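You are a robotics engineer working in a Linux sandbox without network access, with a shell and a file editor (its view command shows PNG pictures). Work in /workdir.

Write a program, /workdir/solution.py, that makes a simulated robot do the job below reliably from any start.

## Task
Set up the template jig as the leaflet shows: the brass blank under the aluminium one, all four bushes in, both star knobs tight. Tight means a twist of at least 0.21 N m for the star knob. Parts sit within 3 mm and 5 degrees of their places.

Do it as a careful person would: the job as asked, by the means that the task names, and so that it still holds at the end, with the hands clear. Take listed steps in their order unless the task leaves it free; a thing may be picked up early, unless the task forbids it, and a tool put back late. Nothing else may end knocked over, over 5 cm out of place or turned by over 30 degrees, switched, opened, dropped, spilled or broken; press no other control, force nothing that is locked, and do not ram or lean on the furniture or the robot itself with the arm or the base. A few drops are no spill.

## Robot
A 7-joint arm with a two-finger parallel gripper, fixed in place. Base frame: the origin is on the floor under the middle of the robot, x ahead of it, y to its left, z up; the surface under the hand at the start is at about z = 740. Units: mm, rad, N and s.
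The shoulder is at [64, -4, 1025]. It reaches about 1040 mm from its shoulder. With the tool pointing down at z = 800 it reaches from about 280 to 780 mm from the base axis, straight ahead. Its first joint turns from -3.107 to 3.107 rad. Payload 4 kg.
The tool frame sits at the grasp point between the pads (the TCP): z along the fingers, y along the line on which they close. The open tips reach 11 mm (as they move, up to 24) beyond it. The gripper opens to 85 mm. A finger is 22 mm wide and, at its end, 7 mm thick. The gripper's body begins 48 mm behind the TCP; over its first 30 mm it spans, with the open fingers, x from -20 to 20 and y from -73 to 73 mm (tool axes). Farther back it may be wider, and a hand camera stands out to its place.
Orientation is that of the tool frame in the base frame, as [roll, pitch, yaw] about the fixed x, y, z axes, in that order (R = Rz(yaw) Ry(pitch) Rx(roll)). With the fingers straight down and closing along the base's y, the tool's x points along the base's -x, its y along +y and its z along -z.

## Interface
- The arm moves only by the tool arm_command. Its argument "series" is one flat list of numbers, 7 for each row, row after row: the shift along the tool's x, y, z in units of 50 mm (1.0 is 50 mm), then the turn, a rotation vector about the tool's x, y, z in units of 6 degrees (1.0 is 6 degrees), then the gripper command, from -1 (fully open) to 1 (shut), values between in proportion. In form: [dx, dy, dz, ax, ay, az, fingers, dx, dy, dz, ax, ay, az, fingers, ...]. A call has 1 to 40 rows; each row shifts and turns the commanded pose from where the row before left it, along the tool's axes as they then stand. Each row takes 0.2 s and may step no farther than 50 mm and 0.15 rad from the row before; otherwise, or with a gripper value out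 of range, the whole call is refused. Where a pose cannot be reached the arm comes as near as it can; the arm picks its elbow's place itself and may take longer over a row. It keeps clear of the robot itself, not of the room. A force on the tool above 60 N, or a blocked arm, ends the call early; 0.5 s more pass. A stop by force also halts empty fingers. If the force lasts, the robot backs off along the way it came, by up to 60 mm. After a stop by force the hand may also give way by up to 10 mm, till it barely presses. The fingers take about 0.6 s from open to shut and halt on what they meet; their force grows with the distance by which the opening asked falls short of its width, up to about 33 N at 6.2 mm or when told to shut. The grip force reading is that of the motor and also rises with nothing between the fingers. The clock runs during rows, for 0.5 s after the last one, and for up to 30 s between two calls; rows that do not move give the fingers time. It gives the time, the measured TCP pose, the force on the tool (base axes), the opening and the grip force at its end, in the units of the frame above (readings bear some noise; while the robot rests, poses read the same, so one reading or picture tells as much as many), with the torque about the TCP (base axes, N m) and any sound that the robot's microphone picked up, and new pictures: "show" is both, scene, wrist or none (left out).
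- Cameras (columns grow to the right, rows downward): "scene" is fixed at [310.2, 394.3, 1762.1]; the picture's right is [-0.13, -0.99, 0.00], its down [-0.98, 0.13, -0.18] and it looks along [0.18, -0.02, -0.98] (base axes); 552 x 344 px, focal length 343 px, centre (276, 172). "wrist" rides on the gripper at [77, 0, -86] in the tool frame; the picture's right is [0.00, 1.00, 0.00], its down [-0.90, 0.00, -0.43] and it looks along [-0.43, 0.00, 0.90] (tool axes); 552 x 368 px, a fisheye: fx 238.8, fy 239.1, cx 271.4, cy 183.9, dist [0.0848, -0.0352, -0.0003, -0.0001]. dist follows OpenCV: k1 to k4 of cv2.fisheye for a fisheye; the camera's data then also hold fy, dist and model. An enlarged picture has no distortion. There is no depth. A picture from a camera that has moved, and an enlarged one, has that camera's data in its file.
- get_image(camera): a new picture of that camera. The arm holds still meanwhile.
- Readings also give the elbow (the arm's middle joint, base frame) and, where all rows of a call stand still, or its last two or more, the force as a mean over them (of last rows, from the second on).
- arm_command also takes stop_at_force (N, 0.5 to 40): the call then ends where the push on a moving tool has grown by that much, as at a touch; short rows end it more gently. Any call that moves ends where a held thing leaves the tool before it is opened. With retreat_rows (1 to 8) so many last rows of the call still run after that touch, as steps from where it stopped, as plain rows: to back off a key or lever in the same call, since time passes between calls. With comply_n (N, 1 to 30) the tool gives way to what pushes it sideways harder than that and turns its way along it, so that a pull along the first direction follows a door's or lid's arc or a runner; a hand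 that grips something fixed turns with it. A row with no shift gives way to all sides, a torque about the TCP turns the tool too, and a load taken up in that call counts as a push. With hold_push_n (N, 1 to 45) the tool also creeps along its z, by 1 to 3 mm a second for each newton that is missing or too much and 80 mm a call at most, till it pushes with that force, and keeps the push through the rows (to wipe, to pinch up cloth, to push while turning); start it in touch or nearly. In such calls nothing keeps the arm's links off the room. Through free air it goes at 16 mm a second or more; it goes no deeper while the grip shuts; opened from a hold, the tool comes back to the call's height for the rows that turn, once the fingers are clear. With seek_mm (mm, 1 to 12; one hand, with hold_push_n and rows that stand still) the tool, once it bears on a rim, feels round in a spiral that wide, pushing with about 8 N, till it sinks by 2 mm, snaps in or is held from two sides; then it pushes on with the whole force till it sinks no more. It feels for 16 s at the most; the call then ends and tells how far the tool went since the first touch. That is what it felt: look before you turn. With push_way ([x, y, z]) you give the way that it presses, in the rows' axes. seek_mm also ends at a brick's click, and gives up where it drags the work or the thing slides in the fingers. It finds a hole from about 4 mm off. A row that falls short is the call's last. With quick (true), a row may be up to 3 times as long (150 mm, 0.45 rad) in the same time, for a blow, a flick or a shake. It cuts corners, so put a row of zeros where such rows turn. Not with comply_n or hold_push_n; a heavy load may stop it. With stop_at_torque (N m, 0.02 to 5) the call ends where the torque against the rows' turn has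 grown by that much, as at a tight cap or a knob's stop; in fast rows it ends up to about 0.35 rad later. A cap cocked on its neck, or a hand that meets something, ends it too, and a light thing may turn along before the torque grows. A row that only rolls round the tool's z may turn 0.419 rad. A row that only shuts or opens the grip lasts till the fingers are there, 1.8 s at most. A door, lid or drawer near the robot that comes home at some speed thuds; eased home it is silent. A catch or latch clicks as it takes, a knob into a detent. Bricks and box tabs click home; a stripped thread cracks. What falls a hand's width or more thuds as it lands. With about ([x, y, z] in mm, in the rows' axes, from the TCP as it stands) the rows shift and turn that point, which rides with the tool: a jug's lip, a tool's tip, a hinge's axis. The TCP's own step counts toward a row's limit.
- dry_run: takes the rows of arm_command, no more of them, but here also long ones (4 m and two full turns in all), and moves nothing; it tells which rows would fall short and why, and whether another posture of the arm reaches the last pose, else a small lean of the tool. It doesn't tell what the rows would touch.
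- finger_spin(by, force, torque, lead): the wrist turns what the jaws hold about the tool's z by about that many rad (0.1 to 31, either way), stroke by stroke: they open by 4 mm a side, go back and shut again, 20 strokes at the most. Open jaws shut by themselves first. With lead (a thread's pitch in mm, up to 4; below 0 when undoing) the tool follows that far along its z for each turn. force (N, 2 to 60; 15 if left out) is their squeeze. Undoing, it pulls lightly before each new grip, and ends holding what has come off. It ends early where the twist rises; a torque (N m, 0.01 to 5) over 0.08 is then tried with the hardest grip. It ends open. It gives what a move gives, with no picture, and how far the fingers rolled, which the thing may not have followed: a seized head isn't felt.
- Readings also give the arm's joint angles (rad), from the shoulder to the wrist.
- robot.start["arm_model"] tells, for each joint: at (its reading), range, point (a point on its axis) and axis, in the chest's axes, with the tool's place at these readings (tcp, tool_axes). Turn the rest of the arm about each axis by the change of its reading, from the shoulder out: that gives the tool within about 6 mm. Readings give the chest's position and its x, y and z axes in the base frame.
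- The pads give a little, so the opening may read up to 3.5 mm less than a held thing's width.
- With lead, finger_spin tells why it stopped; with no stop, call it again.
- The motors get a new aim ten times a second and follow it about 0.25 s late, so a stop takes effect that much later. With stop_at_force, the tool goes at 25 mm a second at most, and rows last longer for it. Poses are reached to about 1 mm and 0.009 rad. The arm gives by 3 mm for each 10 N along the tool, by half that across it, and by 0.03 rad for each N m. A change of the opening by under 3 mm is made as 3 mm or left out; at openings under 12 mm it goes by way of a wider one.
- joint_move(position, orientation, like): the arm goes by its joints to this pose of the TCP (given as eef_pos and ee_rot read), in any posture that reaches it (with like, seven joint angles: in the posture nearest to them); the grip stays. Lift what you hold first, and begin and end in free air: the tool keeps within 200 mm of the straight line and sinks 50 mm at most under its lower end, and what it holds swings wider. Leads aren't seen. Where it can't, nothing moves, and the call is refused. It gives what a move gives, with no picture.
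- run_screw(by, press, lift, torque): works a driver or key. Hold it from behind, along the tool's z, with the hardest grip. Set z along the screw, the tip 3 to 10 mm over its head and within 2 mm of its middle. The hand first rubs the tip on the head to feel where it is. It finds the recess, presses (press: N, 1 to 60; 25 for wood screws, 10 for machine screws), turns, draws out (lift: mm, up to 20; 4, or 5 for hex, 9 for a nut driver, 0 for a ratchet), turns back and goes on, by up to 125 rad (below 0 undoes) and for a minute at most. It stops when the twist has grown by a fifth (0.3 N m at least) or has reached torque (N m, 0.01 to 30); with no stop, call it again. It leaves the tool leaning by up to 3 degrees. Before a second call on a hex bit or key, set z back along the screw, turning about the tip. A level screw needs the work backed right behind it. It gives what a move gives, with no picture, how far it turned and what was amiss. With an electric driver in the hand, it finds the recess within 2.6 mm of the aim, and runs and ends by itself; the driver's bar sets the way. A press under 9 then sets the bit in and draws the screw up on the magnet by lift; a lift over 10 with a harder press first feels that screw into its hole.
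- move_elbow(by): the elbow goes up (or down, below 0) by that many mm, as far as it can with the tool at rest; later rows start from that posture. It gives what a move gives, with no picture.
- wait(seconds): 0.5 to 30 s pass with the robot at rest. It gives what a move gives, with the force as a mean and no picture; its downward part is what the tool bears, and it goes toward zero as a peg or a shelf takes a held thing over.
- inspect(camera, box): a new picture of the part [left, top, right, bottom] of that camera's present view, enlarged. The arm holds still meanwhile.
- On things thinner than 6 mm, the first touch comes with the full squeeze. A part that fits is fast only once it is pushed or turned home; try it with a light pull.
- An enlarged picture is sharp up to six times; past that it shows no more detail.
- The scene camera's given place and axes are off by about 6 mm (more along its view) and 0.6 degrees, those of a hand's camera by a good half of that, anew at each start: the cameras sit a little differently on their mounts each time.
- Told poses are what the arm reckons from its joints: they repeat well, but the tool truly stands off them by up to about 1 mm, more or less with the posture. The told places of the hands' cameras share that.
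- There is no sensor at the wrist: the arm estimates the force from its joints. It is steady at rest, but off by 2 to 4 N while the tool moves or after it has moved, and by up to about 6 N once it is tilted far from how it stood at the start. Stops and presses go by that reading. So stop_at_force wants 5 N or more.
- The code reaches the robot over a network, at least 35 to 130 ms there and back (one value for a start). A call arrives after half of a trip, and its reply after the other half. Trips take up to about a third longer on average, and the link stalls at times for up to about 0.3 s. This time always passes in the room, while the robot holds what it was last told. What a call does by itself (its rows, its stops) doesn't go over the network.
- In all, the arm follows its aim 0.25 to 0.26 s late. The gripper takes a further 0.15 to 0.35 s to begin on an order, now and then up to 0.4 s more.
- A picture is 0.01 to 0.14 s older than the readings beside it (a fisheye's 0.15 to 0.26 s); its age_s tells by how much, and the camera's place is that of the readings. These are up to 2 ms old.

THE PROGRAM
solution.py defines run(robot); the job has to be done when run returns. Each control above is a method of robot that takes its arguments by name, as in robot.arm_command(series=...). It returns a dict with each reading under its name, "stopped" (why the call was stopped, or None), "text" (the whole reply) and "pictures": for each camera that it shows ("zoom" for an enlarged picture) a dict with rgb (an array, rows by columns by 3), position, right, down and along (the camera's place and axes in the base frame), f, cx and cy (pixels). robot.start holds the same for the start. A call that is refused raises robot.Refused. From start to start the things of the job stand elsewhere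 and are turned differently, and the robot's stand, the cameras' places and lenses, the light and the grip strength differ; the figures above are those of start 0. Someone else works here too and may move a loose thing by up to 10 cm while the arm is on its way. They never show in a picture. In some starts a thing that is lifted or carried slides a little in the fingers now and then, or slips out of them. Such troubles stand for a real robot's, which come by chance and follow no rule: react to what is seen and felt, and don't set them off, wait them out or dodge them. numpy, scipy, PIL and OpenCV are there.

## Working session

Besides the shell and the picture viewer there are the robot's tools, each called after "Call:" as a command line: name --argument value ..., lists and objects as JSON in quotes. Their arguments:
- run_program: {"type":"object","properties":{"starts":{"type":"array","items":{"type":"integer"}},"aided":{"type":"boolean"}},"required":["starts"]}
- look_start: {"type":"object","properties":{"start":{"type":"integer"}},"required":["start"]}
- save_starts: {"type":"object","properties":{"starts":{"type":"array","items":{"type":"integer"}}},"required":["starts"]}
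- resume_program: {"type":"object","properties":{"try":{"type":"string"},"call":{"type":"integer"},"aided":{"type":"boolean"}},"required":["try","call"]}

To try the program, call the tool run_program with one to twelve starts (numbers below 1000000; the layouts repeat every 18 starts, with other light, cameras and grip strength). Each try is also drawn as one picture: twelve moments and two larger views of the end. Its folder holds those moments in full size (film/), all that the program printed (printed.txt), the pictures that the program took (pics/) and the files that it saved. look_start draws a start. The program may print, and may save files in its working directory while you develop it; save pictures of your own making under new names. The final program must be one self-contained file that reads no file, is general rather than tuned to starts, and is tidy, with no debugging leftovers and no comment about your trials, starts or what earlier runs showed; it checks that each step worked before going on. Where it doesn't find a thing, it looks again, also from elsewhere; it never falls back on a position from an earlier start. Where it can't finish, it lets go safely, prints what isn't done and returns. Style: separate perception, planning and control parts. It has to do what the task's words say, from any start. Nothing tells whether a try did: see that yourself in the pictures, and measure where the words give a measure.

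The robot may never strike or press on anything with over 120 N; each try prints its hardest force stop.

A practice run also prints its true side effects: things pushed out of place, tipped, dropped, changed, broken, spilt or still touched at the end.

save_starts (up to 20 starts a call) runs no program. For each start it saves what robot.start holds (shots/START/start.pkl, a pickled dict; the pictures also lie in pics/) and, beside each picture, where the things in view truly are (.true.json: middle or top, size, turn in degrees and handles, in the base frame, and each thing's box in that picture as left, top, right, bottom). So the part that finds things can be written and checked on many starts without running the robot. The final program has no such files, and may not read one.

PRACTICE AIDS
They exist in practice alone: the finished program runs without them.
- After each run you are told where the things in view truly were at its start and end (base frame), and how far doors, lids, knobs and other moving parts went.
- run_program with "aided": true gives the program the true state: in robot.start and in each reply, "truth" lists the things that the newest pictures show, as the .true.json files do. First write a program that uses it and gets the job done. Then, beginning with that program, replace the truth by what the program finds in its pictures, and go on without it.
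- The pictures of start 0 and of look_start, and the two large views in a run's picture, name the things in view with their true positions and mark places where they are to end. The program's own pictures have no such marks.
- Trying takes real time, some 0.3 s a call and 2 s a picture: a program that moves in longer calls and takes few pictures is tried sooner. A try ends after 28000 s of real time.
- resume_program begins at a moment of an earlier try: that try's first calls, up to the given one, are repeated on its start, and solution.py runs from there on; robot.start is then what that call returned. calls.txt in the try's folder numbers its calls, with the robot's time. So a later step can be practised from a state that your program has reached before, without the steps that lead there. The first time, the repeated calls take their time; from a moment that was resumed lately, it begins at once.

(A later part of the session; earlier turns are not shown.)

Call:
run_program --starts '[9,1,3,5,7,8,10,11]'

```text
start 9: the program ran to its end; ended at 424 s after 229 calls; force stops 0; side effects: none; picture: runs/022_start9/film.png
truly, at the start (base frame, mm): locating pin middle [541.0, 522.0, 766.0], turned -90.0 degrees; locating pin middle [541.0, 478.0, 766.0], turned -90.0 degrees; brown backing board middle [658.0, 190.0, 755.0], turned -90.0 degrees; brass blank middle [486.0, 5.0, 753.0], turned -90.0 degrees; long aluminium blank middle [658.0, 5.0, 753.0], turned -90.0 degrees; red drill template middle [572.0, 5.0, 756.0], turned -90.0 degrees; large drill bush middle [747.0, 530.0, 749.0], turned 143.0 degrees; small drill bush middle [330.0, 91.0, 749.0], turned 133.0 degrees; small drill bush middle [399.0, 255.0, 749.0], turned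 -77.0 degrees; large drill bush middle [635.0, 332.0, 749.0], turned 8.0 degrees; blue heel spacer middle [680.0, 424.0, 750.0], turned 173.0 degrees; strap clamp middle [434.0, 487.0, 745.0], turned 174.0 degrees; blue heel spacer middle [411.0, 414.0, 750.0], turned 148.0 degrees; strap clamp middle [607.0, 600.0, 745.0], turned 68.0 degrees; star knob middle [619.0, 427.0, 754.0], turned 121.0 degrees; star knob middle [309.0, 565.0, 754.0], turned 101.0 degrees
truly, at the end (base frame, mm): locating pin middle [501.0, 313.0, 767.0], turned -86.0 degrees; locating pin middle [501.0, 207.0, 767.0], turned -90.0 degrees; brown backing board middle [501.0, 260.0, 759.0], turned -90.0 degrees; long aluminium blank middle [501.0, 260.0, 766.0], turned -90.0 degrees; red drill template middle [501.0, 260.0, 772.0], turned -90.0 degrees; large drill bush middle [501.0, 294.0, 777.0], turned 41.0 degrees; small drill bush middle [501.0, 270.0, 777.0], turned 73.0 degrees; small drill bush middle [501.0, 248.0, 777.0], turned -76.0 degrees; large drill bush middle [501.0, 226.0, 777.0], turned 8.0 degrees; blue heel spacer middle [501.0, 386.0, 766.0], turned -162.0 degrees; strap clamp middle [502.0, 160.0, 781.0], turned -90.0 degrees; strap clamp middle [607.0, 600.0, 745.0], turned 68.0 degrees; star knob middle [619.0, 427.0, 754.0], turned 121.0 degrees; star knob middle [309.0, 565.0, 754.0], turned 101.0 degrees; brass thumb nut middle [569.0, -130.0, 746.0], turned 0.0 degrees; template jig leaflet middle [863.0, 249.0, 873.0], turned -87.0 degrees
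Stopping: the strap clamp lies where the hand cannot take it.
Not done: strap clamp not in place; star knob not in place; star knob not in place; star knob not tight; star knob not tight
calls 230 real 459 cpu 36

start 1: the program ran to its end; ended at 877 s after 293 calls; force stops 0; side effects: none; picture: runs/022_start1/film.png
truly, at the start (base frame, mm): locating pin middle [478.0, -541.0, 766.0], turned 180.0 degrees; brown backing board middle [190.0, -658.0, 755.0], turned 180.0 degrees; brass blank middle [5.0, -486.0, 753.0], turned 180.0 degrees; long aluminium blank middle [5.0, -658.0, 753.0], turned 180.0 degrees; red drill template middle [5.0, -572.0, 756.0], turned 180.0 degrees; large drill bush middle [583.0, -511.0, 749.0], turned 15.0 degrees; small drill bush middle [155.0, -383.0, 749.0], turned 108.0 degrees; small drill bush middle [210.0, -380.0, 749.0], turned -7.0 degrees; large drill bush middle [502.0, -589.0, 749.0], turned 89.0 degrees; blue heel spacer middle [539.0, -447.0, 750.0], turned 172.0 degrees; strap clamp middle [465.0, -427.0, 745.0], turned -114.0 degrees; blue heel spacer middle [387.0, -397.0, 750.0], turned 39.0 degrees; strap clamp middle [274.0, -401.0, 745.0], turned 35.0 degrees; star knob middle [178.0, -594.0, 754.0], turned 70.0 degrees; star knob middle [302.0, -670.0, 754.0], turned 81.0 degrees
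truly, at the end (base frame, mm): locating pin middle [313.0, -501.0, 767.0], turned 179.0 degrees; locating pin middle [207.0, -500.0, 767.0], turned 177.0 degrees; brown backing board middle [260.0, -501.0, 759.0], turned 180.0 degrees; brass blank middle [260.0, -500.0, 763.0], turned 180.0 degrees; long aluminium blank middle [260.0, -500.0, 766.0], turned 180.0 degrees; red drill template middle [260.0, -501.0, 772.0], turned 179.0 degrees; large drill bush middle [294.0, -501.0, 777.0], turned -1.0 degrees; small drill bush middle [271.0, -501.0, 777.0], turned 106.0 degrees; small drill bush middle [249.0, -501.0, 777.0], turned -4.0 degrees; large drill bush middle [226.0, -501.0, 777.0], turned 149.0 degrees; blue heel spacer middle [386.0, -501.0, 766.0], turned -143.0 degrees; strap clamp middle [360.0, -501.0, 781.0], turned 0.0 degrees; strap clamp middle [160.0, -501.0, 781.0], turned 180.0 degrees; star knob middle [160.0, -501.0, 801.0], turned 19.0 degrees; star knob middle [360.0, -501.0, 801.0], turned 18.0 degrees; template jig leaflet middle [217.0, -841.0, 873.0], turned 174.0 degrees
The jig is set up and both knobs are tight.
calls 294 real 862 cpu 34

start 3: the program ran to its end; ended at 231 s after 98 calls; force stops 0; side effects: none; picture: runs/022_start3/film.png
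truly, at the start (base frame, mm): brown backing board middle [240.0, -608.0, 755.0], turned 180.0 degrees; brass blank middle [55.0, -439.0, 753.0], turned 179.0 degrees; long aluminium blank middle [55.0, -608.0, 753.0], turned 180.0 degrees; red drill template middle [55.0, -522.0, 756.0], turned 180.0 degrees; large drill bush middle [450.0, -645.0, 749.0], turned 89.0 degrees; small drill bush middle [275.0, -366.0, 749.0], turned -122.0 degrees; small drill bush middle [211.0, -319.0, 749.0], turned 25.0 degrees; large drill bush middle [455.0, -558.0, 749.0], turned 4.0 degrees; blue heel spacer middle [639.0, -501.0, 750.0], turned 22.0 degrees; strap clamp middle [373.0, -609.0, 745.0], turned 168.0 degrees; blue heel spacer middle [528.0, -529.0, 750.0], turned -3.0 degrees; strap clamp middle [385.0, -344.0, 745.0], turned 166.0 degrees; star knob middle [333.0, -506.0, 754.0], turned 75.0 degrees; star knob middle [589.0, -277.0, 754.0], turned 40.0 degrees
truly, at the end (base frame, mm): locating pin middle [258.0, -452.0, 811.0], turned 168.0 degrees; locating pin middle [257.0, -451.0, 766.0], turned -168.0 degrees; brown backing board middle [240.0, -608.0, 755.0], turned 180.0 degrees; brass blank middle [55.0, -439.0, 753.0], turned 179.0 degrees; long aluminium blank middle [55.0, -608.0, 753.0], turned 180.0 degrees; red drill template middle [55.0, -522.0, 756.0], turned 180.0 degrees; large drill bush middle [450.0, -645.0, 749.0], turned 89.0 degrees; small drill bush middle [275.0, -366.0, 749.0], turned -122.0 degrees; small drill bush middle [211.0, -319.0, 749.0], turned 25.0 degrees; large drill bush middle [455.0, -558.0, 749.0], turned 4.0 degrees; blue heel spacer middle [639.0, -501.0, 750.0], turned 22.0 degrees; strap clamp middle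 [373.0, -609.0, 745.0], turned 168.0 degrees; blue heel spacer middle [528.0, -529.0, 750.0], turned -3.0 degrees; strap clamp middle [385.0, -344.0, 745.0], turned 166.0 degrees; star knob middle [333.0, -506.0, 754.0], turned 75.0 degrees; star knob middle [589.0, -277.0, 754.0], turned 40.0 degrees
Trying again: the locating pin slipped out of the fingers.
Stopping: the locating pin lies where the hand cannot take it.
Not done: locating pin not in place; backing board not in place; brass blank not in place; aluminium blank not in place; drill template not in place; small bush not in place; small bush not in place; large bush not in place; large bush not in place; heel spacer not in place; heel spacer not in place; strap clamp not in place; strap clamp not in place; star knob not in place; star knob not in place; star knob not tight; star knob not tight
calls 99 real 247 cpu 38

start 5: the program ran to its end; ended at 913 s after 318 calls; force stops 0; side effects: none; picture: runs/022_start5/film.png
truly, at the start (base frame, mm): locating pin middle [541.0, 522.0, 766.0], turned -90.0 degrees; locating pin middle [541.0, 478.0, 766.0], turned -90.0 degrees; brown backing board middle [658.0, 190.0, 755.0], turned -90.0 degrees; brass blank middle [486.0, 5.0, 753.0], turned -90.0 degrees; long aluminium blank middle [658.0, 5.0, 753.0], turned -90.0 degrees; red drill template middle [572.0, 5.0, 756.0], turned -90.0 degrees; large drill bush middle [418.0, 397.0, 749.0], turned -110.0 degrees; small drill bush middle [590.0, 425.0, 749.0], turned 21.0 degrees; small drill bush middle [605.0, 363.0, 749.0], turned -14.0 degrees; large drill bush middle [321.0, 542.0, 749.0], turned -10.0 degrees; blue heel spacer middle [410.0, 173.0, 750.0], turned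 2.0 degrees; strap clamp middle [656.0, 339.0, 745.0], turned -109.0 degrees; blue heel spacer middle [637.0, 493.0, 750.0], turned 76.0 degrees; strap clamp middle [709.0, 559.0, 745.0], turned 116.0 degrees; star knob middle [591.0, 518.0, 754.0], turned -91.0 degrees; star knob middle [391.0, 495.0, 754.0], turned -155.0 degrees
truly, at the end (base frame, mm): locating pin middle [501.0, 313.0, 767.0], turned -89.0 degrees; locating pin middle [501.0, 207.0, 767.0], turned -90.0 degrees; brown backing board middle [501.0, 260.0, 759.0], turned -90.0 degrees; brass blank middle [501.0, 260.0, 763.0], turned -90.0 degrees; long aluminium blank middle [501.0, 260.0, 766.0], turned -90.0 degrees; red drill template middle [501.0, 260.0, 772.0], turned -90.0 degrees; large drill bush middle [501.0, 227.0, 777.0], turned -108.0 degrees; small drill bush middle [501.0, 272.0, 777.0], turned 18.0 degrees; small drill bush middle [501.0, 250.0, 777.0], turned -14.0 degrees; large drill bush middle [501.0, 295.0, 777.0], turned 36.0 degrees; strap clamp middle [501.0, 160.0, 781.0], turned -90.0 degrees; blue heel spacer middle [501.0, 386.0, 766.0], turned 136.0 degrees; strap clamp middle [501.0, 360.0, 781.0], turned 90.0 degrees; star knob middle [501.0, 360.0, 801.0], turned -135.0 degrees; star knob middle [501.0, 160.0, 801.0], turned 168.0 degrees; template jig leaflet middle [843.0, 171.0, 873.0], turned -79.0 degrees
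Trying again: the backing board slipped out of the fingers.
The jig is set up and both knobs are tight.
calls 319 real 880 cpu 50

start 7: the program ran to its end; ended at 388 s after 225 calls; force stops 0; side effects: none; picture: runs/022_start7/film.png
truly, at the start (base frame, mm): locating pin middle [522.0, -541.0, 766.0], turned 180.0 degrees; locating pin middle [478.0, -541.0, 766.0], turned 180.0 degrees; brown backing board middle [190.0, -658.0, 755.0], turned -180.0 degrees; brass blank middle [4.0, -480.0, 753.0], turned 179.0 degrees; long aluminium blank middle [5.0, -658.0, 753.0], turned -180.0 degrees; red drill template middle [5.0, -572.0, 756.0], turned -180.0 degrees; large drill bush middle [122.0, -582.0, 749.0], turned 14.0 degrees; small drill bush middle [344.0, -612.0, 749.0], turned 128.0 degrees; small drill bush middle [21.0, -802.0, 749.0], turned -1.0 degrees; large drill bush middle [383.0, -367.0, 749.0], turned -70.0 degrees; blue heel spacer middle [490.0, -602.0, 750.0], turned 102.0 degrees; strap clamp middle [328.0, -667.0, 745.0], turned -19.0 degrees; blue heel spacer middle [331.0, -420.0, 750.0], turned -173.0 degrees; strap clamp middle [532.0, -669.0, 745.0], turned 78.0 degrees; star knob middle [571.0, -417.0, 754.0], turned -157.0 degrees; star knob middle [513.0, -365.0, 754.0], turned -11.0 degrees
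truly, at the end (base frame, mm): locating pin middle [313.0, -501.0, 766.0], turned 178.0 degrees; locating pin middle [207.0, -501.0, 766.0], turned -180.0 degrees; brown backing board middle [260.0, -502.0, 759.0], turned 180.0 degrees; brass blank middle [260.0, -502.0, 763.0], turned 180.0 degrees; long aluminium blank middle [260.0, -501.0, 766.0], turned 180.0 degrees; red drill template middle [260.0, -501.0, 772.0], turned 180.0 degrees; large drill bush middle [226.0, -501.0, 777.0], turned 59.0 degrees; small drill bush middle [249.0, -501.0, 777.0], turned 134.0 degrees; small drill bush middle [271.0, -501.0, 777.0], turned 59.0 degrees; large drill bush middle [294.0, -501.0, 777.0], turned -72.0 degrees; blue heel spacer middle [386.0, -501.0, 766.0], turned 118.0 degrees; strap clamp middle [160.0, -501.0, 781.0], turned -180.0 degrees; blue heel spacer middle [135.0, -501.0, 766.0], turned -143.0 degrees; strap clamp middle [532.0, -669.0, 745.0], turned 78.0 degrees; star knob middle [571.0, -417.0, 754.0], turned -157.0 degrees; star knob middle [513.0, -365.0, 754.0], turned -11.0 degrees
Stopping: the strap clamp lies where the hand cannot take it.
Not done: strap clamp not in place; star knob not in place; star knob not in place; star knob not tight; star knob not tight
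calls 226 real 439 cpu 36

start 8: the program ran to its end; ended at 126 s after 63 calls; force stops 0; side effects: none; picture: runs/022_start8/film.png
truly, at the start (base frame, mm): locating pin middle [572.0, -491.0, 766.0], turned 180.0 degrees; locating pin middle [528.0, -491.0, 766.0], turned 180.0 degrees; brown backing board middle [240.0, -608.0, 755.0], turned -180.0 degrees; brass blank middle [55.0, -436.0, 753.0], turned -180.0 degrees; long aluminium blank middle [55.0, -608.0, 753.0], turned -180.0 degrees; red drill template middle [55.0, -522.0, 756.0], turned -180.0 degrees; large drill bush middle [565.0, -432.0, 749.0], turned -34.0 degrees; small drill bush middle [643.0, -486.0, 749.0], turned 149.0 degrees; small drill bush middle [299.0, -374.0, 749.0], turned 154.0 degrees; large drill bush middle [227.0, -370.0, 749.0], turned -103.0 degrees; blue heel spacer middle [544.0, -360.0, 750.0], turned 37.0 degrees; strap clamp middle [514.0, -588.0, 745.0], turned -126.0 degrees; blue heel spacer middle [413.0, -306.0, 750.0], turned -44.0 degrees; strap clamp middle [653.0, -554.0, 745.0], turned 168.0 degrees; star knob middle [603.0, -654.0, 754.0], turned -144.0 degrees; star knob middle [317.0, -285.0, 754.0], turned 147.0 degrees
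truly, at the end (base frame, mm): locating pin middle [363.0, -451.0, 766.0], turned 180.0 degrees; locating pin middle [257.0, -451.0, 766.0], turned -180.0 degrees; brown backing board middle [240.0, -608.0, 755.0], turned -180.0 degrees; brass blank middle [55.0, -436.0, 753.0], turned -180.0 degrees; long aluminium blank middle [55.0, -608.0, 753.0], turned -180.0 degrees; red drill template middle [55.0, -522.0, 756.0], turned -180.0 degrees; large drill bush middle [565.0, -432.0, 749.0], turned -34.0 degrees; small drill bush middle [643.0, -486.0, 749.0], turned 149.0 degrees; small drill bush middle [299.0, -374.0, 749.0], turned 154.0 degrees; large drill bush middle [227.0, -370.0, 749.0], turned -103.0 degrees; blue heel spacer middle [544.0, -360.0, 750.0], turned 37.0 degrees; strap clamp middle [514.0, -588.0, 745.0], turned -126.0 degrees; blue heel spacer middle [413.0, -306.0, 750.0], turned -44.0 degrees; strap clamp middle [653.0, -554.0, 745.0], turned 168.0 degrees; star knob middle [603.0, -654.0, 754.0], turned -144.0 degrees; star knob middle [317.0, -285.0, 754.0], turned 147.0 degrees
Stopping: the backing board lies where the hand cannot take it.
Not done: backing board not in place; brass blank not in place; aluminium blank not in place; drill template not in place; small bush not in place; small bush not in place; large bush not in place; large bush not in place; heel spacer not in place; heel spacer not in place; strap clamp not in place; strap clamp not in place; star knob not in place; star knob not in place; star knob not tight; star knob not tight
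calls 64 real 144 cpu 24

start 10: the program ran to its end; ended at 395 s after 218 calls; force stops 0; side effects: none; picture: runs/022_start10/film.png
truly, at the start (base frame, mm): locating pin middle [541.0, 522.0, 766.0], turned -90.0 degrees; locating pin middle [541.0, 478.0, 766.0], turned -90.0 degrees; brown backing board middle [658.0, 190.0, 755.0], turned -90.0 degrees; brass blank middle [486.0, 5.0, 753.0], turned -90.0 degrees; long aluminium blank middle [658.0, 5.0, 753.0], turned -90.0 degrees; red drill template middle [576.0, 5.0, 756.0], turned -91.0 degrees; large drill bush middle [619.0, 463.0, 749.0], turned 102.0 degrees; small drill bush middle [362.0, 417.0, 749.0], turned 139.0 degrees; small drill bush middle [407.0, 358.0, 749.0], turned -4.0 degrees; large drill bush middle [354.0, 474.0, 749.0], turned -30.0 degrees; blue heel spacer middle [434.0, 244.0, 750.0], turned -118.0 degrees; strap clamp middle [592.0, 337.0, 745.0], turned 102.0 degrees; blue heel spacer middle [312.0, 420.0, 750.0], turned -175.0 degrees; strap clamp middle [486.0, 595.0, 745.0], turned 157.0 degrees; star knob middle [604.0, 611.0, 754.0], turned -111.0 degrees; star knob middle [647.0, 399.0, 754.0], turned 96.0 degrees
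truly, at the end (base frame, mm): locating pin middle [501.0, 313.0, 767.0], turned -90.0 degrees; locating pin middle [501.0, 207.0, 767.0], turned -90.0 degrees; brown backing board middle [501.0, 260.0, 759.0], turned -90.0 degrees; brass blank middle [501.0, 260.0, 763.0], turned -90.0 degrees; long aluminium blank middle [502.0, 260.0, 766.0], turned -90.0 degrees; red drill template middle [502.0, 260.0, 772.0], turned -90.0 degrees; large drill bush middle [502.0, 226.0, 777.0], turned 103.0 degrees; small drill bush middle [502.0, 272.0, 777.0], turned 138.0 degrees; small drill bush middle [502.0, 249.0, 777.0], turned -5.0 degrees; large drill bush middle [502.0, 294.0, 777.0], turned -29.0 degrees; blue heel spacer middle [501.0, 134.0, 766.0], turned -44.0 degrees; strap clamp middle [574.0, 284.0, 751.0], turned 70.0 degrees; blue heel spacer middle [500.0, 386.0, 766.0], turned -173.0 degrees; strap clamp middle [486.0, 595.0, 745.0], turned 157.0 degrees; star knob middle [604.0, 611.0, 754.0], turned -111.0 degrees; star knob middle [647.0, 399.0, 754.0], turned 96.0 degrees
Trying again: the strap clamp slipped out of the fingers.
Stopping: the strap clamp lies where the hand cannot take it.
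Not done: strap clamp not in place; strap clamp not in place; star knob not in place; star knob not in place; star knob not tight; star knob not tight
calls 219 real 435 cpu 39

start 11: the program ran to its end; ended at 897 s after 297 calls; force stops 0; side effects: none; picture: runs/022_start11/film.png
truly, at the start (base frame, mm): locating pin middle [541.0, 472.0, 766.0], turned -90.0 degrees; locating pin middle [541.0, 428.0, 766.0], turned -90.0 degrees; brown backing board middle [658.0, 140.0, 755.0], turned -90.0 degrees; brass blank middle [486.0, -45.0, 753.0], turned -90.0 degrees; long aluminium blank middle [658.0, -45.0, 753.0], turned -90.0 degrees; red drill template middle [572.0, -45.0, 756.0], turned -90.0 degrees; large drill bush middle [587.0, 306.0, 749.0], turned 59.0 degrees; small drill bush middle [307.0, 350.0, 749.0], turned 41.0 degrees; small drill bush middle [448.0, 410.0, 749.0], turned -132.0 degrees; large drill bush middle [615.0, 371.0, 749.0], turned -159.0 degrees; blue heel spacer middle [353.0, 544.0, 750.0], turned -157.0 degrees; strap clamp middle [599.0, 96.0, 745.0], turned -79.0 degrees; blue heel spacer middle [493.0, 413.0, 750.0], turned -114.0 degrees; strap clamp middle [705.0, 484.0, 745.0], turned -110.0 degrees; star knob middle [606.0, 494.0, 754.0], turned -22.0 degrees; star knob middle [413.0, 305.0, 754.0], turned -47.0 degrees
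truly, at the end (base frame, mm): locating pin middle [502.0, 263.0, 767.0], turned -87.0 degrees; locating pin middle [502.0, 158.0, 767.0], turned -89.0 degrees; brown backing board middle [501.0, 210.0, 759.0], turned -90.0 degrees; brass blank middle [502.0, 211.0, 763.0], turned -90.0 degrees; long aluminium blank middle [502.0, 211.0, 766.0], turned -90.0 degrees; red drill template middle [502.0, 211.0, 772.0], turned -90.0 degrees; large drill bush middle [502.0, 177.0, 777.0], turned 59.0 degrees; small drill bush middle [502.0, 222.0, 777.0], turned 45.0 degrees; small drill bush middle [502.0, 200.0, 777.0], turned -131.0 degrees; large drill bush middle [502.0, 245.0, 777.0], turned -161.0 degrees; blue heel spacer middle [501.0, 336.0, 766.0], turned -38.0 degrees; strap clamp middle [501.0, 111.0, 781.0], turned -90.0 degrees; strap clamp middle [502.0, 310.0, 781.0], turned 90.0 degrees; star knob middle [501.0, 310.0, 801.0], turned -72.0 degrees; star knob middle [501.0, 110.0, 801.0], turned -74.0 degrees; template jig leaflet middle [851.0, 197.0, 873.0], turned -94.0 degrees
The jig is set up and both knobs are tight.
calls 298 real 957 cpu 40
```

```bash
cd /workdir; ls; ls runs | tail -20; wc -l src/*; cat src/1_models.py
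```

```text
dev
pics
runs
shots
solution.py
src
start0
016_start4
017_start0
018_start0
019_start0
020_start0
020_start14
020_start2
020_start4
021_start2
021_start4
021_start6
021_start9
022_start1
022_start10
022_start11
022_start3
022_start5
022_start7
022_start8
022_start9
   371 src/1_models.py
   376 src/2_perception.py
   288 src/3_planning.py
   499 src/4_control.py
  1534 src/all.py
  3068 total
"""Sets up the template jig as its leaflet shows.

  geometry    poses, and the solids that everything is built from
  models      the parts of the kit, their seats on the base, and the hand
  perception  finds parts by their edges in the pictures, and maps the bench
  planning    chooses grasps, viewpoints and routes that are in reach and clear
  control     moves the arm, and checks each step of the job

Units are mm, rad and N. A pose is a 4 x 4 matrix, in the robot's base frame unless told otherwise.
"""
from dataclasses import dataclass
from functools import cached_property, lru_cache
from itertools import product

import cv2
import numpy as np
from numpy.linalg import inv, norm
from scipy.optimize import least_squares
from scipy.spatial.transform import Rotation


class Setback(Exception):
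    """A step did not work, but may if it is tried afresh."""


class Unfinished(Exception):
    """The job cannot go on."""


# ======================================================================================== geometry

UP = np.array([0.0, 0.0, 1.0])


def pose(at=(0, 0, 0), turn=(0, 0, 0)):
    """The pose at a point, turned by a rotation vector."""
    matrix = np.eye(4)
    matrix[:3, :3] = cv2.Rodrigues(np.array(turn, float))[0]
    matrix[:3, 3] = at
    return matrix


def rolled(angle):
    return pose(turn=(angle, 0, 0))


def pitched(angle):
    return pose(turn=(0, angle, 0))


def yawed(angle):
    return pose(turn=(0, 0, angle))


def raised(poses, height):
    return pose((0, 0, height)) @ poses


def carry(poses, points):
    """Points of a frame as seen from outside it; takes one pose or a stack of them."""
    moved = np.asarray(points) @ poses[..., :3, :3].swapaxes(-1, -2)
    return moved + (poses[:3, 3] if poses.ndim == 2 else poses[:, None, :3, 3])


def turn_of(matrix):
    return Rotation.from_matrix(matrix[..., :3, :3]).as_rotvec()


def heading_of(poses):
    return np.arctan2(poses[..., 1, 0], poses[..., 0, 0])


def nudged(start, by, axes):
    """A pose shifted and turned by six numbers, along and about the axes of another frame."""
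    return axes @ pose(by[:3], by[3:6]) @ inv(axes) @ start


def wrap(angle):
    return (angle + np.pi) % (2 * np.pi) - np.pi


class Prism:
    """An upright block with rounded corners, given by its half sizes."""
    SKIN = 0.15  # a line of sight may graze it this deeply

    def __init__(self, half_x, half_y, low, high, corner=0.0, x=0.0, y=0.0):
        self.half = np.array([half_x, half_y, (high - low) / 2])
        self.centre = np.array([x, y, (low + high) / 2])
        self.low, self.high, self.corner = low, high, corner

    def distance(self, xy):
        """How far points, given from the centre, lie outside the outline."""
        over = np.abs(xy) - self.half[:2] + self.corner
        return norm(np.maximum(over, 0), axis=-1) + np.minimum(over.max(-1), 0) - self.corner

    def contour(self, angles):
        ways = np.stack([np.cos(angles), np.sin(angles)], 1)
        return np.sign(ways) * (self.half[:2] - self.corner) + self.corner * ways

    def rim(self, z, spacing=None):
        """Points and tangents spread evenly round the outline, at a height."""
        loop = self.contour((np.arange(241) + 0.5) * np.pi / 120)
        run = np.r_[0, np.cumsum(norm(np.diff(loop, axis=0), axis=1))]
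        count = int(np.ceil(run[-1] / spacing if spacing else 5 * np.sqrt(run[-1])))

        def along(offset):
            at = ((np.arange(count) + 0.5) * run[-1] / count + offset) % run[-1]
            return np.stack([np.interp(at, run, loop[:, 0]) + self.centre[0],
                             np.interp(at, run, loop[:, 1]) + self.centre[1], np.full(count, z)], 1)

        tangents = along(0.2) - along(-0.2)
        return along(0), tangents / norm(tangents, axis=1, keepdims=True)

    def flanks(self, eye):
        """Points on the two lines where a cylinder's side turns away from the eye."""
        away = eye[:2] - self.centre[:2]
        if self.corner < self.half[0] or norm(away) <= self.corner:
            return np.zeros((0, 3))
        angles = np.arctan2(away[1], away[0]) + np.array([-1, 1]) * np.arccos(self.corner / norm(away))
        heights = np.arange(self.low + 1.5, self.high - 1, 2.0)
        feet = self.contour(angles) + self.centre[:2]
        return np.array([[*foot, z] for foot in feet for z in heights]).reshape(-1, 3)

    def hides(self, points, eye):
        """Whether the block lies between each point and the eye."""
        start, way = points - self.centre, eye - points + 1e-9
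        first, second = (self.SKIN - self.half - start) / way, (self.half - self.SKIN - start) / way
        enter = np.maximum(np.minimum(first, second).max(1), 0)
        leave = np.minimum(np.maximum(first, second).min(1), 1)
        hidden = enter < leave
        if hidden.any():
            steps = np.linspace(enter[hidden], leave[hidden], 9)[..., None]
            hidden[hidden] = self.distance(start[hidden, :2] + steps * way[hidden, :2]).min(0) < -self.SKIN
        return hidden

    def shell(self, spacing):
        """Points all over the block's sides and through the middle of its ends."""
        heights = np.linspace(self.low, self.high, int(np.ceil(2 * self.half[2] / spacing)) + 1)
        ends = [self.centre + [0, 0, side * self.half[2]] for side in (-1, 1)]
        corners = self.contour(np.pi * np.array([0.25, 0.75, 1.25, 1.75])) + self.centre[:2]
        return np.vstack([self.rim(z, spacing)[0] for z in heights] + ends
                         + [[*corner, z] for corner in corners for z in heights])


class Star(Prism):
    """An upright block with six lobes, from its radius along x and its radius along y."""

    def __init__(self, radius_x, radius_y, low, high, x=0.0, y=0.0):
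        outer = max(radius_x, radius_y)
        super().__init__(outer, outer, low, high, 0.0, x, y)
        self.mean, self.wave = (radius_x + radius_y) / 2, (radius_x - radius_y) / 2

    def radius(self, angles):
        return self.mean + self.wave * np.cos(6 * angles)

    def distance(self, xy):
        return norm(xy, axis=-1) - self.radius(np.arctan2(xy[..., 1], xy[..., 0]))

    def contour(self, angles):
        return self.radius(angles)[:, None] * np.stack([np.cos(angles), np.sin(angles)], 1)


def cylinder(radius, low, high, x=0.0, y=0.0):
    return Prism(radius, radius, low, high, radius, x, y)


# ========================================================================================== models

@dataclass(frozen=True)
class Grip:
    """A pair of opposite faces to hold a part by."""
    width: float
    low: float
    high: float
    half_length: float = 0.0  # nought where the pads meet a round side
    heading: float = 0.0      # of the tool's x about the part's z; the jaws close across it
    cost: float = 0.0


@dataclass(eq=False)
class Shape:
    """A kind of thing. Its frame lies in the middle of its underside, with z up as it is fitted."""
    name: str
    prisms: list          # the bulkiest comes first
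    holes: tuple = ()
    colour: str = None
    turns: int = 1        # how many turns about z look alike
    flips: bool = False   # whether it looks alike upside down
    tilts: tuple = ()     # the degrees by which it can lie toppled
    grips: tuple = ()
    drop: float = 0.0     # how far it may slide into its seat by its own weight
    sure: float = 0.5     # the score from which it counts as seen

    @cached_property
    def height(self):
        return max(prism.high for prism in self.prisms)

    @cached_property
    def rims(self):
        rims = [block.rim(z) for block in (*self.prisms, *self.holes) for z in (block.low, block.high)]
        return np.vstack([points for points, _ in rims]), np.vstack([tangents for _, tangents in rims])

    @cached_property
    def radius(self):
        return norm(self.rims[0][:, :2], axis=1).max()

    @cached_property
    def shell(self):
        return np.vstack([prism.shell(8) for prism in self.prisms])

    @cached_property
    def symmetries(self):
        sides = [np.eye(4)] + [pose((0, 0, self.height), (np.pi, 0, 0))] * self.flips
        return np.array([side @ yawed(2 * np.pi * i / self.turns) for side in sides for i in range(self.turns)])

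    def rest(self, tilt):
        """The pose in which it lies on the plane z = 0, tilted by some degrees, over the origin."""
        lying = rolled(np.radians(tilt)) @ pose((0, 0, -self.height / 2))
        return raised(lying, -carry(lying, self.rims[0])[:, 2].min())

    def hides(self, points, eye):
        return np.any([prism.hides(points, eye) for prism in self.prisms], axis=0)

    def edges(self, eye):
        """Points and tangents of the edges that show from a point in the shape's frame."""
        flanks = np.vstack([prism.flanks(eye) for prism in self.prisms])
        points = np.vstack([self.rims[0], flanks])
        tangents = np.vstack([self.rims[1], np.tile(UP, (len(flanks), 1))])
        shown = ~self.hides(points, eye)
        return points[shown], tangents[shown]


@dataclass(eq=False)
class Thing:
    shape: Shape
    pose: np.ndarray
    score: float = 0.0  # the share of its edges that the pictures bear out
    eased: bool = False  # whether it has been set down where it is easy to take

    @property
    def middle(self):
        return carry(self.pose, UP * self.shape.height / 2)

    @property
    def tilt(self):
        upness = np.clip(self.pose[2, 2], -1, 1)
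        return np.arccos(abs(upness) if self.shape.flips else upness)

    @property
    def outline(self):
        return carry(self.pose, self.shape.rims[0])

    @property
    def seen(self):
        return self.score > self.shape.sure

    def nearest(self, goal):
        """Of the poses that look alike, the one that is turned least from a goal."""
        alike = self.pose @ self.shape.symmetries
        return alike[norm(turn_of(inv(goal) @ alike), axis=1).argmin()]

    def hides(self, points, eye):
        inward = inv(self.pose)
        return self.shape.hides(carry(inward, points), carry(inward, eye))


ROUND = 24  # the turns in which a round part is offered to the planner
SIDES = (1, -1)
PIN_X, STUD_X, PEG_X, SOCKET_X = 53.0, 100.0, 126.0, 22.0
STUD_TOP, PEG_TOP, BATTEN_HEIGHT, PIN_FOOT = 62.7, 50.6, 12.0, 4.5


def plate(name, colour, thickness, bores=()):
    holes = [cylinder(radius, 0, thickness, side * x) for x, radius in ((PIN_X, 5.45), *bores) for side in SIDES]
    return Shape(name, [Prism(75, 28, 0, thickness, 4)], holes, colour, turns=2, flips=True,
                 grips=[Grip(56, 0, thickness, 45)], drop=7, sure=0.65)


def bush(name, colour, head, shank, bore):
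    prisms = [cylinder(head, 8, 17.4), cylinder(head - 0.6, 12, 18), cylinder(shank, 1, 8), cylinder(shank - 1, 0, 4)]
    return Shape(name, prisms, [cylinder(bore, 0, 18)], colour, turns=ROUND, tilts=(66, 90, 180),
                 grips=[Grip(2 * head, 8, 18)], drop=3)


BASE = Shape(
    'base',
    [Prism(145, 45, 0, 16)]
    + [cylinder(radius, 16, top, side * x) for side in SIDES
       for x, radius, top in ((STUD_X, 4, STUD_TOP - 1), (STUD_X, 3, STUD_TOP),
                              (PEG_X, 3, PEG_TOP - 1.2), (PEG_X, 1.8, PEG_TOP))]
    + [Star(5.33, 6.0, 16, 16.8, x * 132.2, y * 33.1) for x, y in product(SIDES, SIDES)],
    [cylinder(5.25, PIN_FOOT, 16, side * PIN_X) for side in SIDES], turns=2)
HOLDER = Shape('pin holder', [Prism(39, 15.5, 0, 20)], [cylinder(5.8, 4, 20, side * SOCKET_X) for side in SIDES],
               'wood', turns=2, sure=0.4)
BATTENS = Shape('battens', [Prism(5, 39, 0, BATTEN_HEIGHT, x=side * 37.5) for side in SIDES])  # under each plate
PIN = Shape('locating pin', [cylinder(5, 1.5, 43.5), cylinder(3.5, 0, 45)], turns=ROUND, flips=True,
            tilts=(90,), grips=[Grip(10, 21, 45)], drop=3)
BOARD = plate('backing board', 'wood', 6)
BRASS_BLANK = plate('brass blank', 'brass', 3)
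ALUMINIUM_BLANK = plate('aluminium blank', 'grey', 3)
TEMPLATE = plate('drill template', 'red', 8, ((34, 6.85), (11, 5.0)))
PLATES = (BOARD, BRASS_BLANK, ALUMINIUM_BLANK, TEMPLATE)
LARGE_BUSH = bush('large bush', 'grey', 9.5, 6.5, 3.4)
SMALL_BUSH = bush('small bush', None, 8.0, 4.7, 1.95)
THUMB_NUT = Shape('thumb nut', [cylinder(9, 2.6, 11.8), cylinder(8.5, 6, 12.5)], [cylinder(2.85, 0, 12.5)],
                  'brass', turns=ROUND)  # of another kit, and much like a bush
SPACER = Shape('heel spacer', [cylinder(11, 0, 20)], [cylinder(3.4, 0, 20)], 'blue', turns=ROUND, flips=True,
               tilts=(90,), grips=[Grip(22, 0, 20)], drop=6)
CLAMP = Shape('strap clamp', [Prism(37, 11, 0, 10, 3)], [cylinder(4.73, 0, 10), cylinder(3.7, 0, 10, 26)], 'grey',
              flips=True, tilts=(90,), drop=4,
              grips=[Grip(22, 0, 10, 30), Grip(22, 0, 10, 30, np.pi), Grip(74, 0, 10, 7, np.pi / 2, 2),
                     Grip(74, 0, 10, 7, -np.pi / 2, 2)])
KNOB = Shape('star knob', [Star(16.3, 12.2, 18, 28.7), cylinder(8, 0, 18)], (), 'grey',
             turns=6, tilts=(69, 90, 180), drop=3,
             grips=[Grip(29.4, 17, 29, 8), Grip(32.6, 17, 29, 0, np.pi / 2, 3)])


@dataclass(frozen=True)
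class Seat:
    """Where a part belongs, in the base's frame."""
    shape: Shape
    x: float
    z: float
    yaw: float = 0.0

    @property
    def pose(self):
        return pose((self.x, 0, self.z), (0, 0, self.yaw))


KNOB_TRAVEL = 7.7  # from where a knob rests on the end of the thread down to the clamp
SEATS = (  # in the leaflet's order
    *(Seat(PIN, side * PIN_X, PIN_FOOT) for side in SIDES),
    Seat(BOARD, 0, 16),
    Seat(BRASS_BLANK, 0, 22),
    Seat(ALUMINIUM_BLANK, 0, 25),
    Seat(TEMPLATE, 0, 28),
    *(Seat(SMALL_BUSH, side * 11, 28) for side in SIDES),
    *(Seat(LARGE_BUSH, side * 34, 28) for side in SIDES),
    *(Seat(SPACER, side * PEG_X, 16) for side in SIDES),
    *(Seat(CLAMP, side * STUD_X, 36, np.arccos(side)) for side in SIDES),
    *(Seat(KNOB, side * STUD_X, 46 + KNOB_TRAVEL) for side in SIDES),
)

FULL_OPENING = 85.0
PAD_HALF = 11.0


def finger_tip(opening):
    """How far the fingers reach beyond the TCP: they swing on links, and so advance as they shut."""
    return np.sqrt(57.15 ** 2 - (opening / 2 - 5.1) ** 2) - 32.2


def finger_prisms(opening, play=0.0):
    """Pads, finger backs and knuckles in the tool frame, swept over some more opening on each side."""
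    tip = finger_tip(opening)
    return [Prism(half_x, (thick + play) / 2, tip - back, tip - front, y=side * (opening + thick + play) / 2)
            for half_x, thick, front, back in ((PAD_HALF, 7, 0, 37), (9, 14, 7, 37), (20, 28, 37, 65))
            for side in SIDES]


PALM = Prism(20, 73, -100, -42)
WRIST = [cylinder(52, -360, -92),                 # the wrist itself
         Prism(26, 23, -130, -78, x=81),          # the camera
         Prism(32, 56, -170, -129, 20, x=60),     # the vision module
         Prism(16, 24, -135, -78, x=-43)]         # the cable box


def hand_at(tool, opening):
    """What the wrist camera sees of the hand."""
    return Thing(Shape('hand', finger_prisms(opening) + [PALM]), tool)
```

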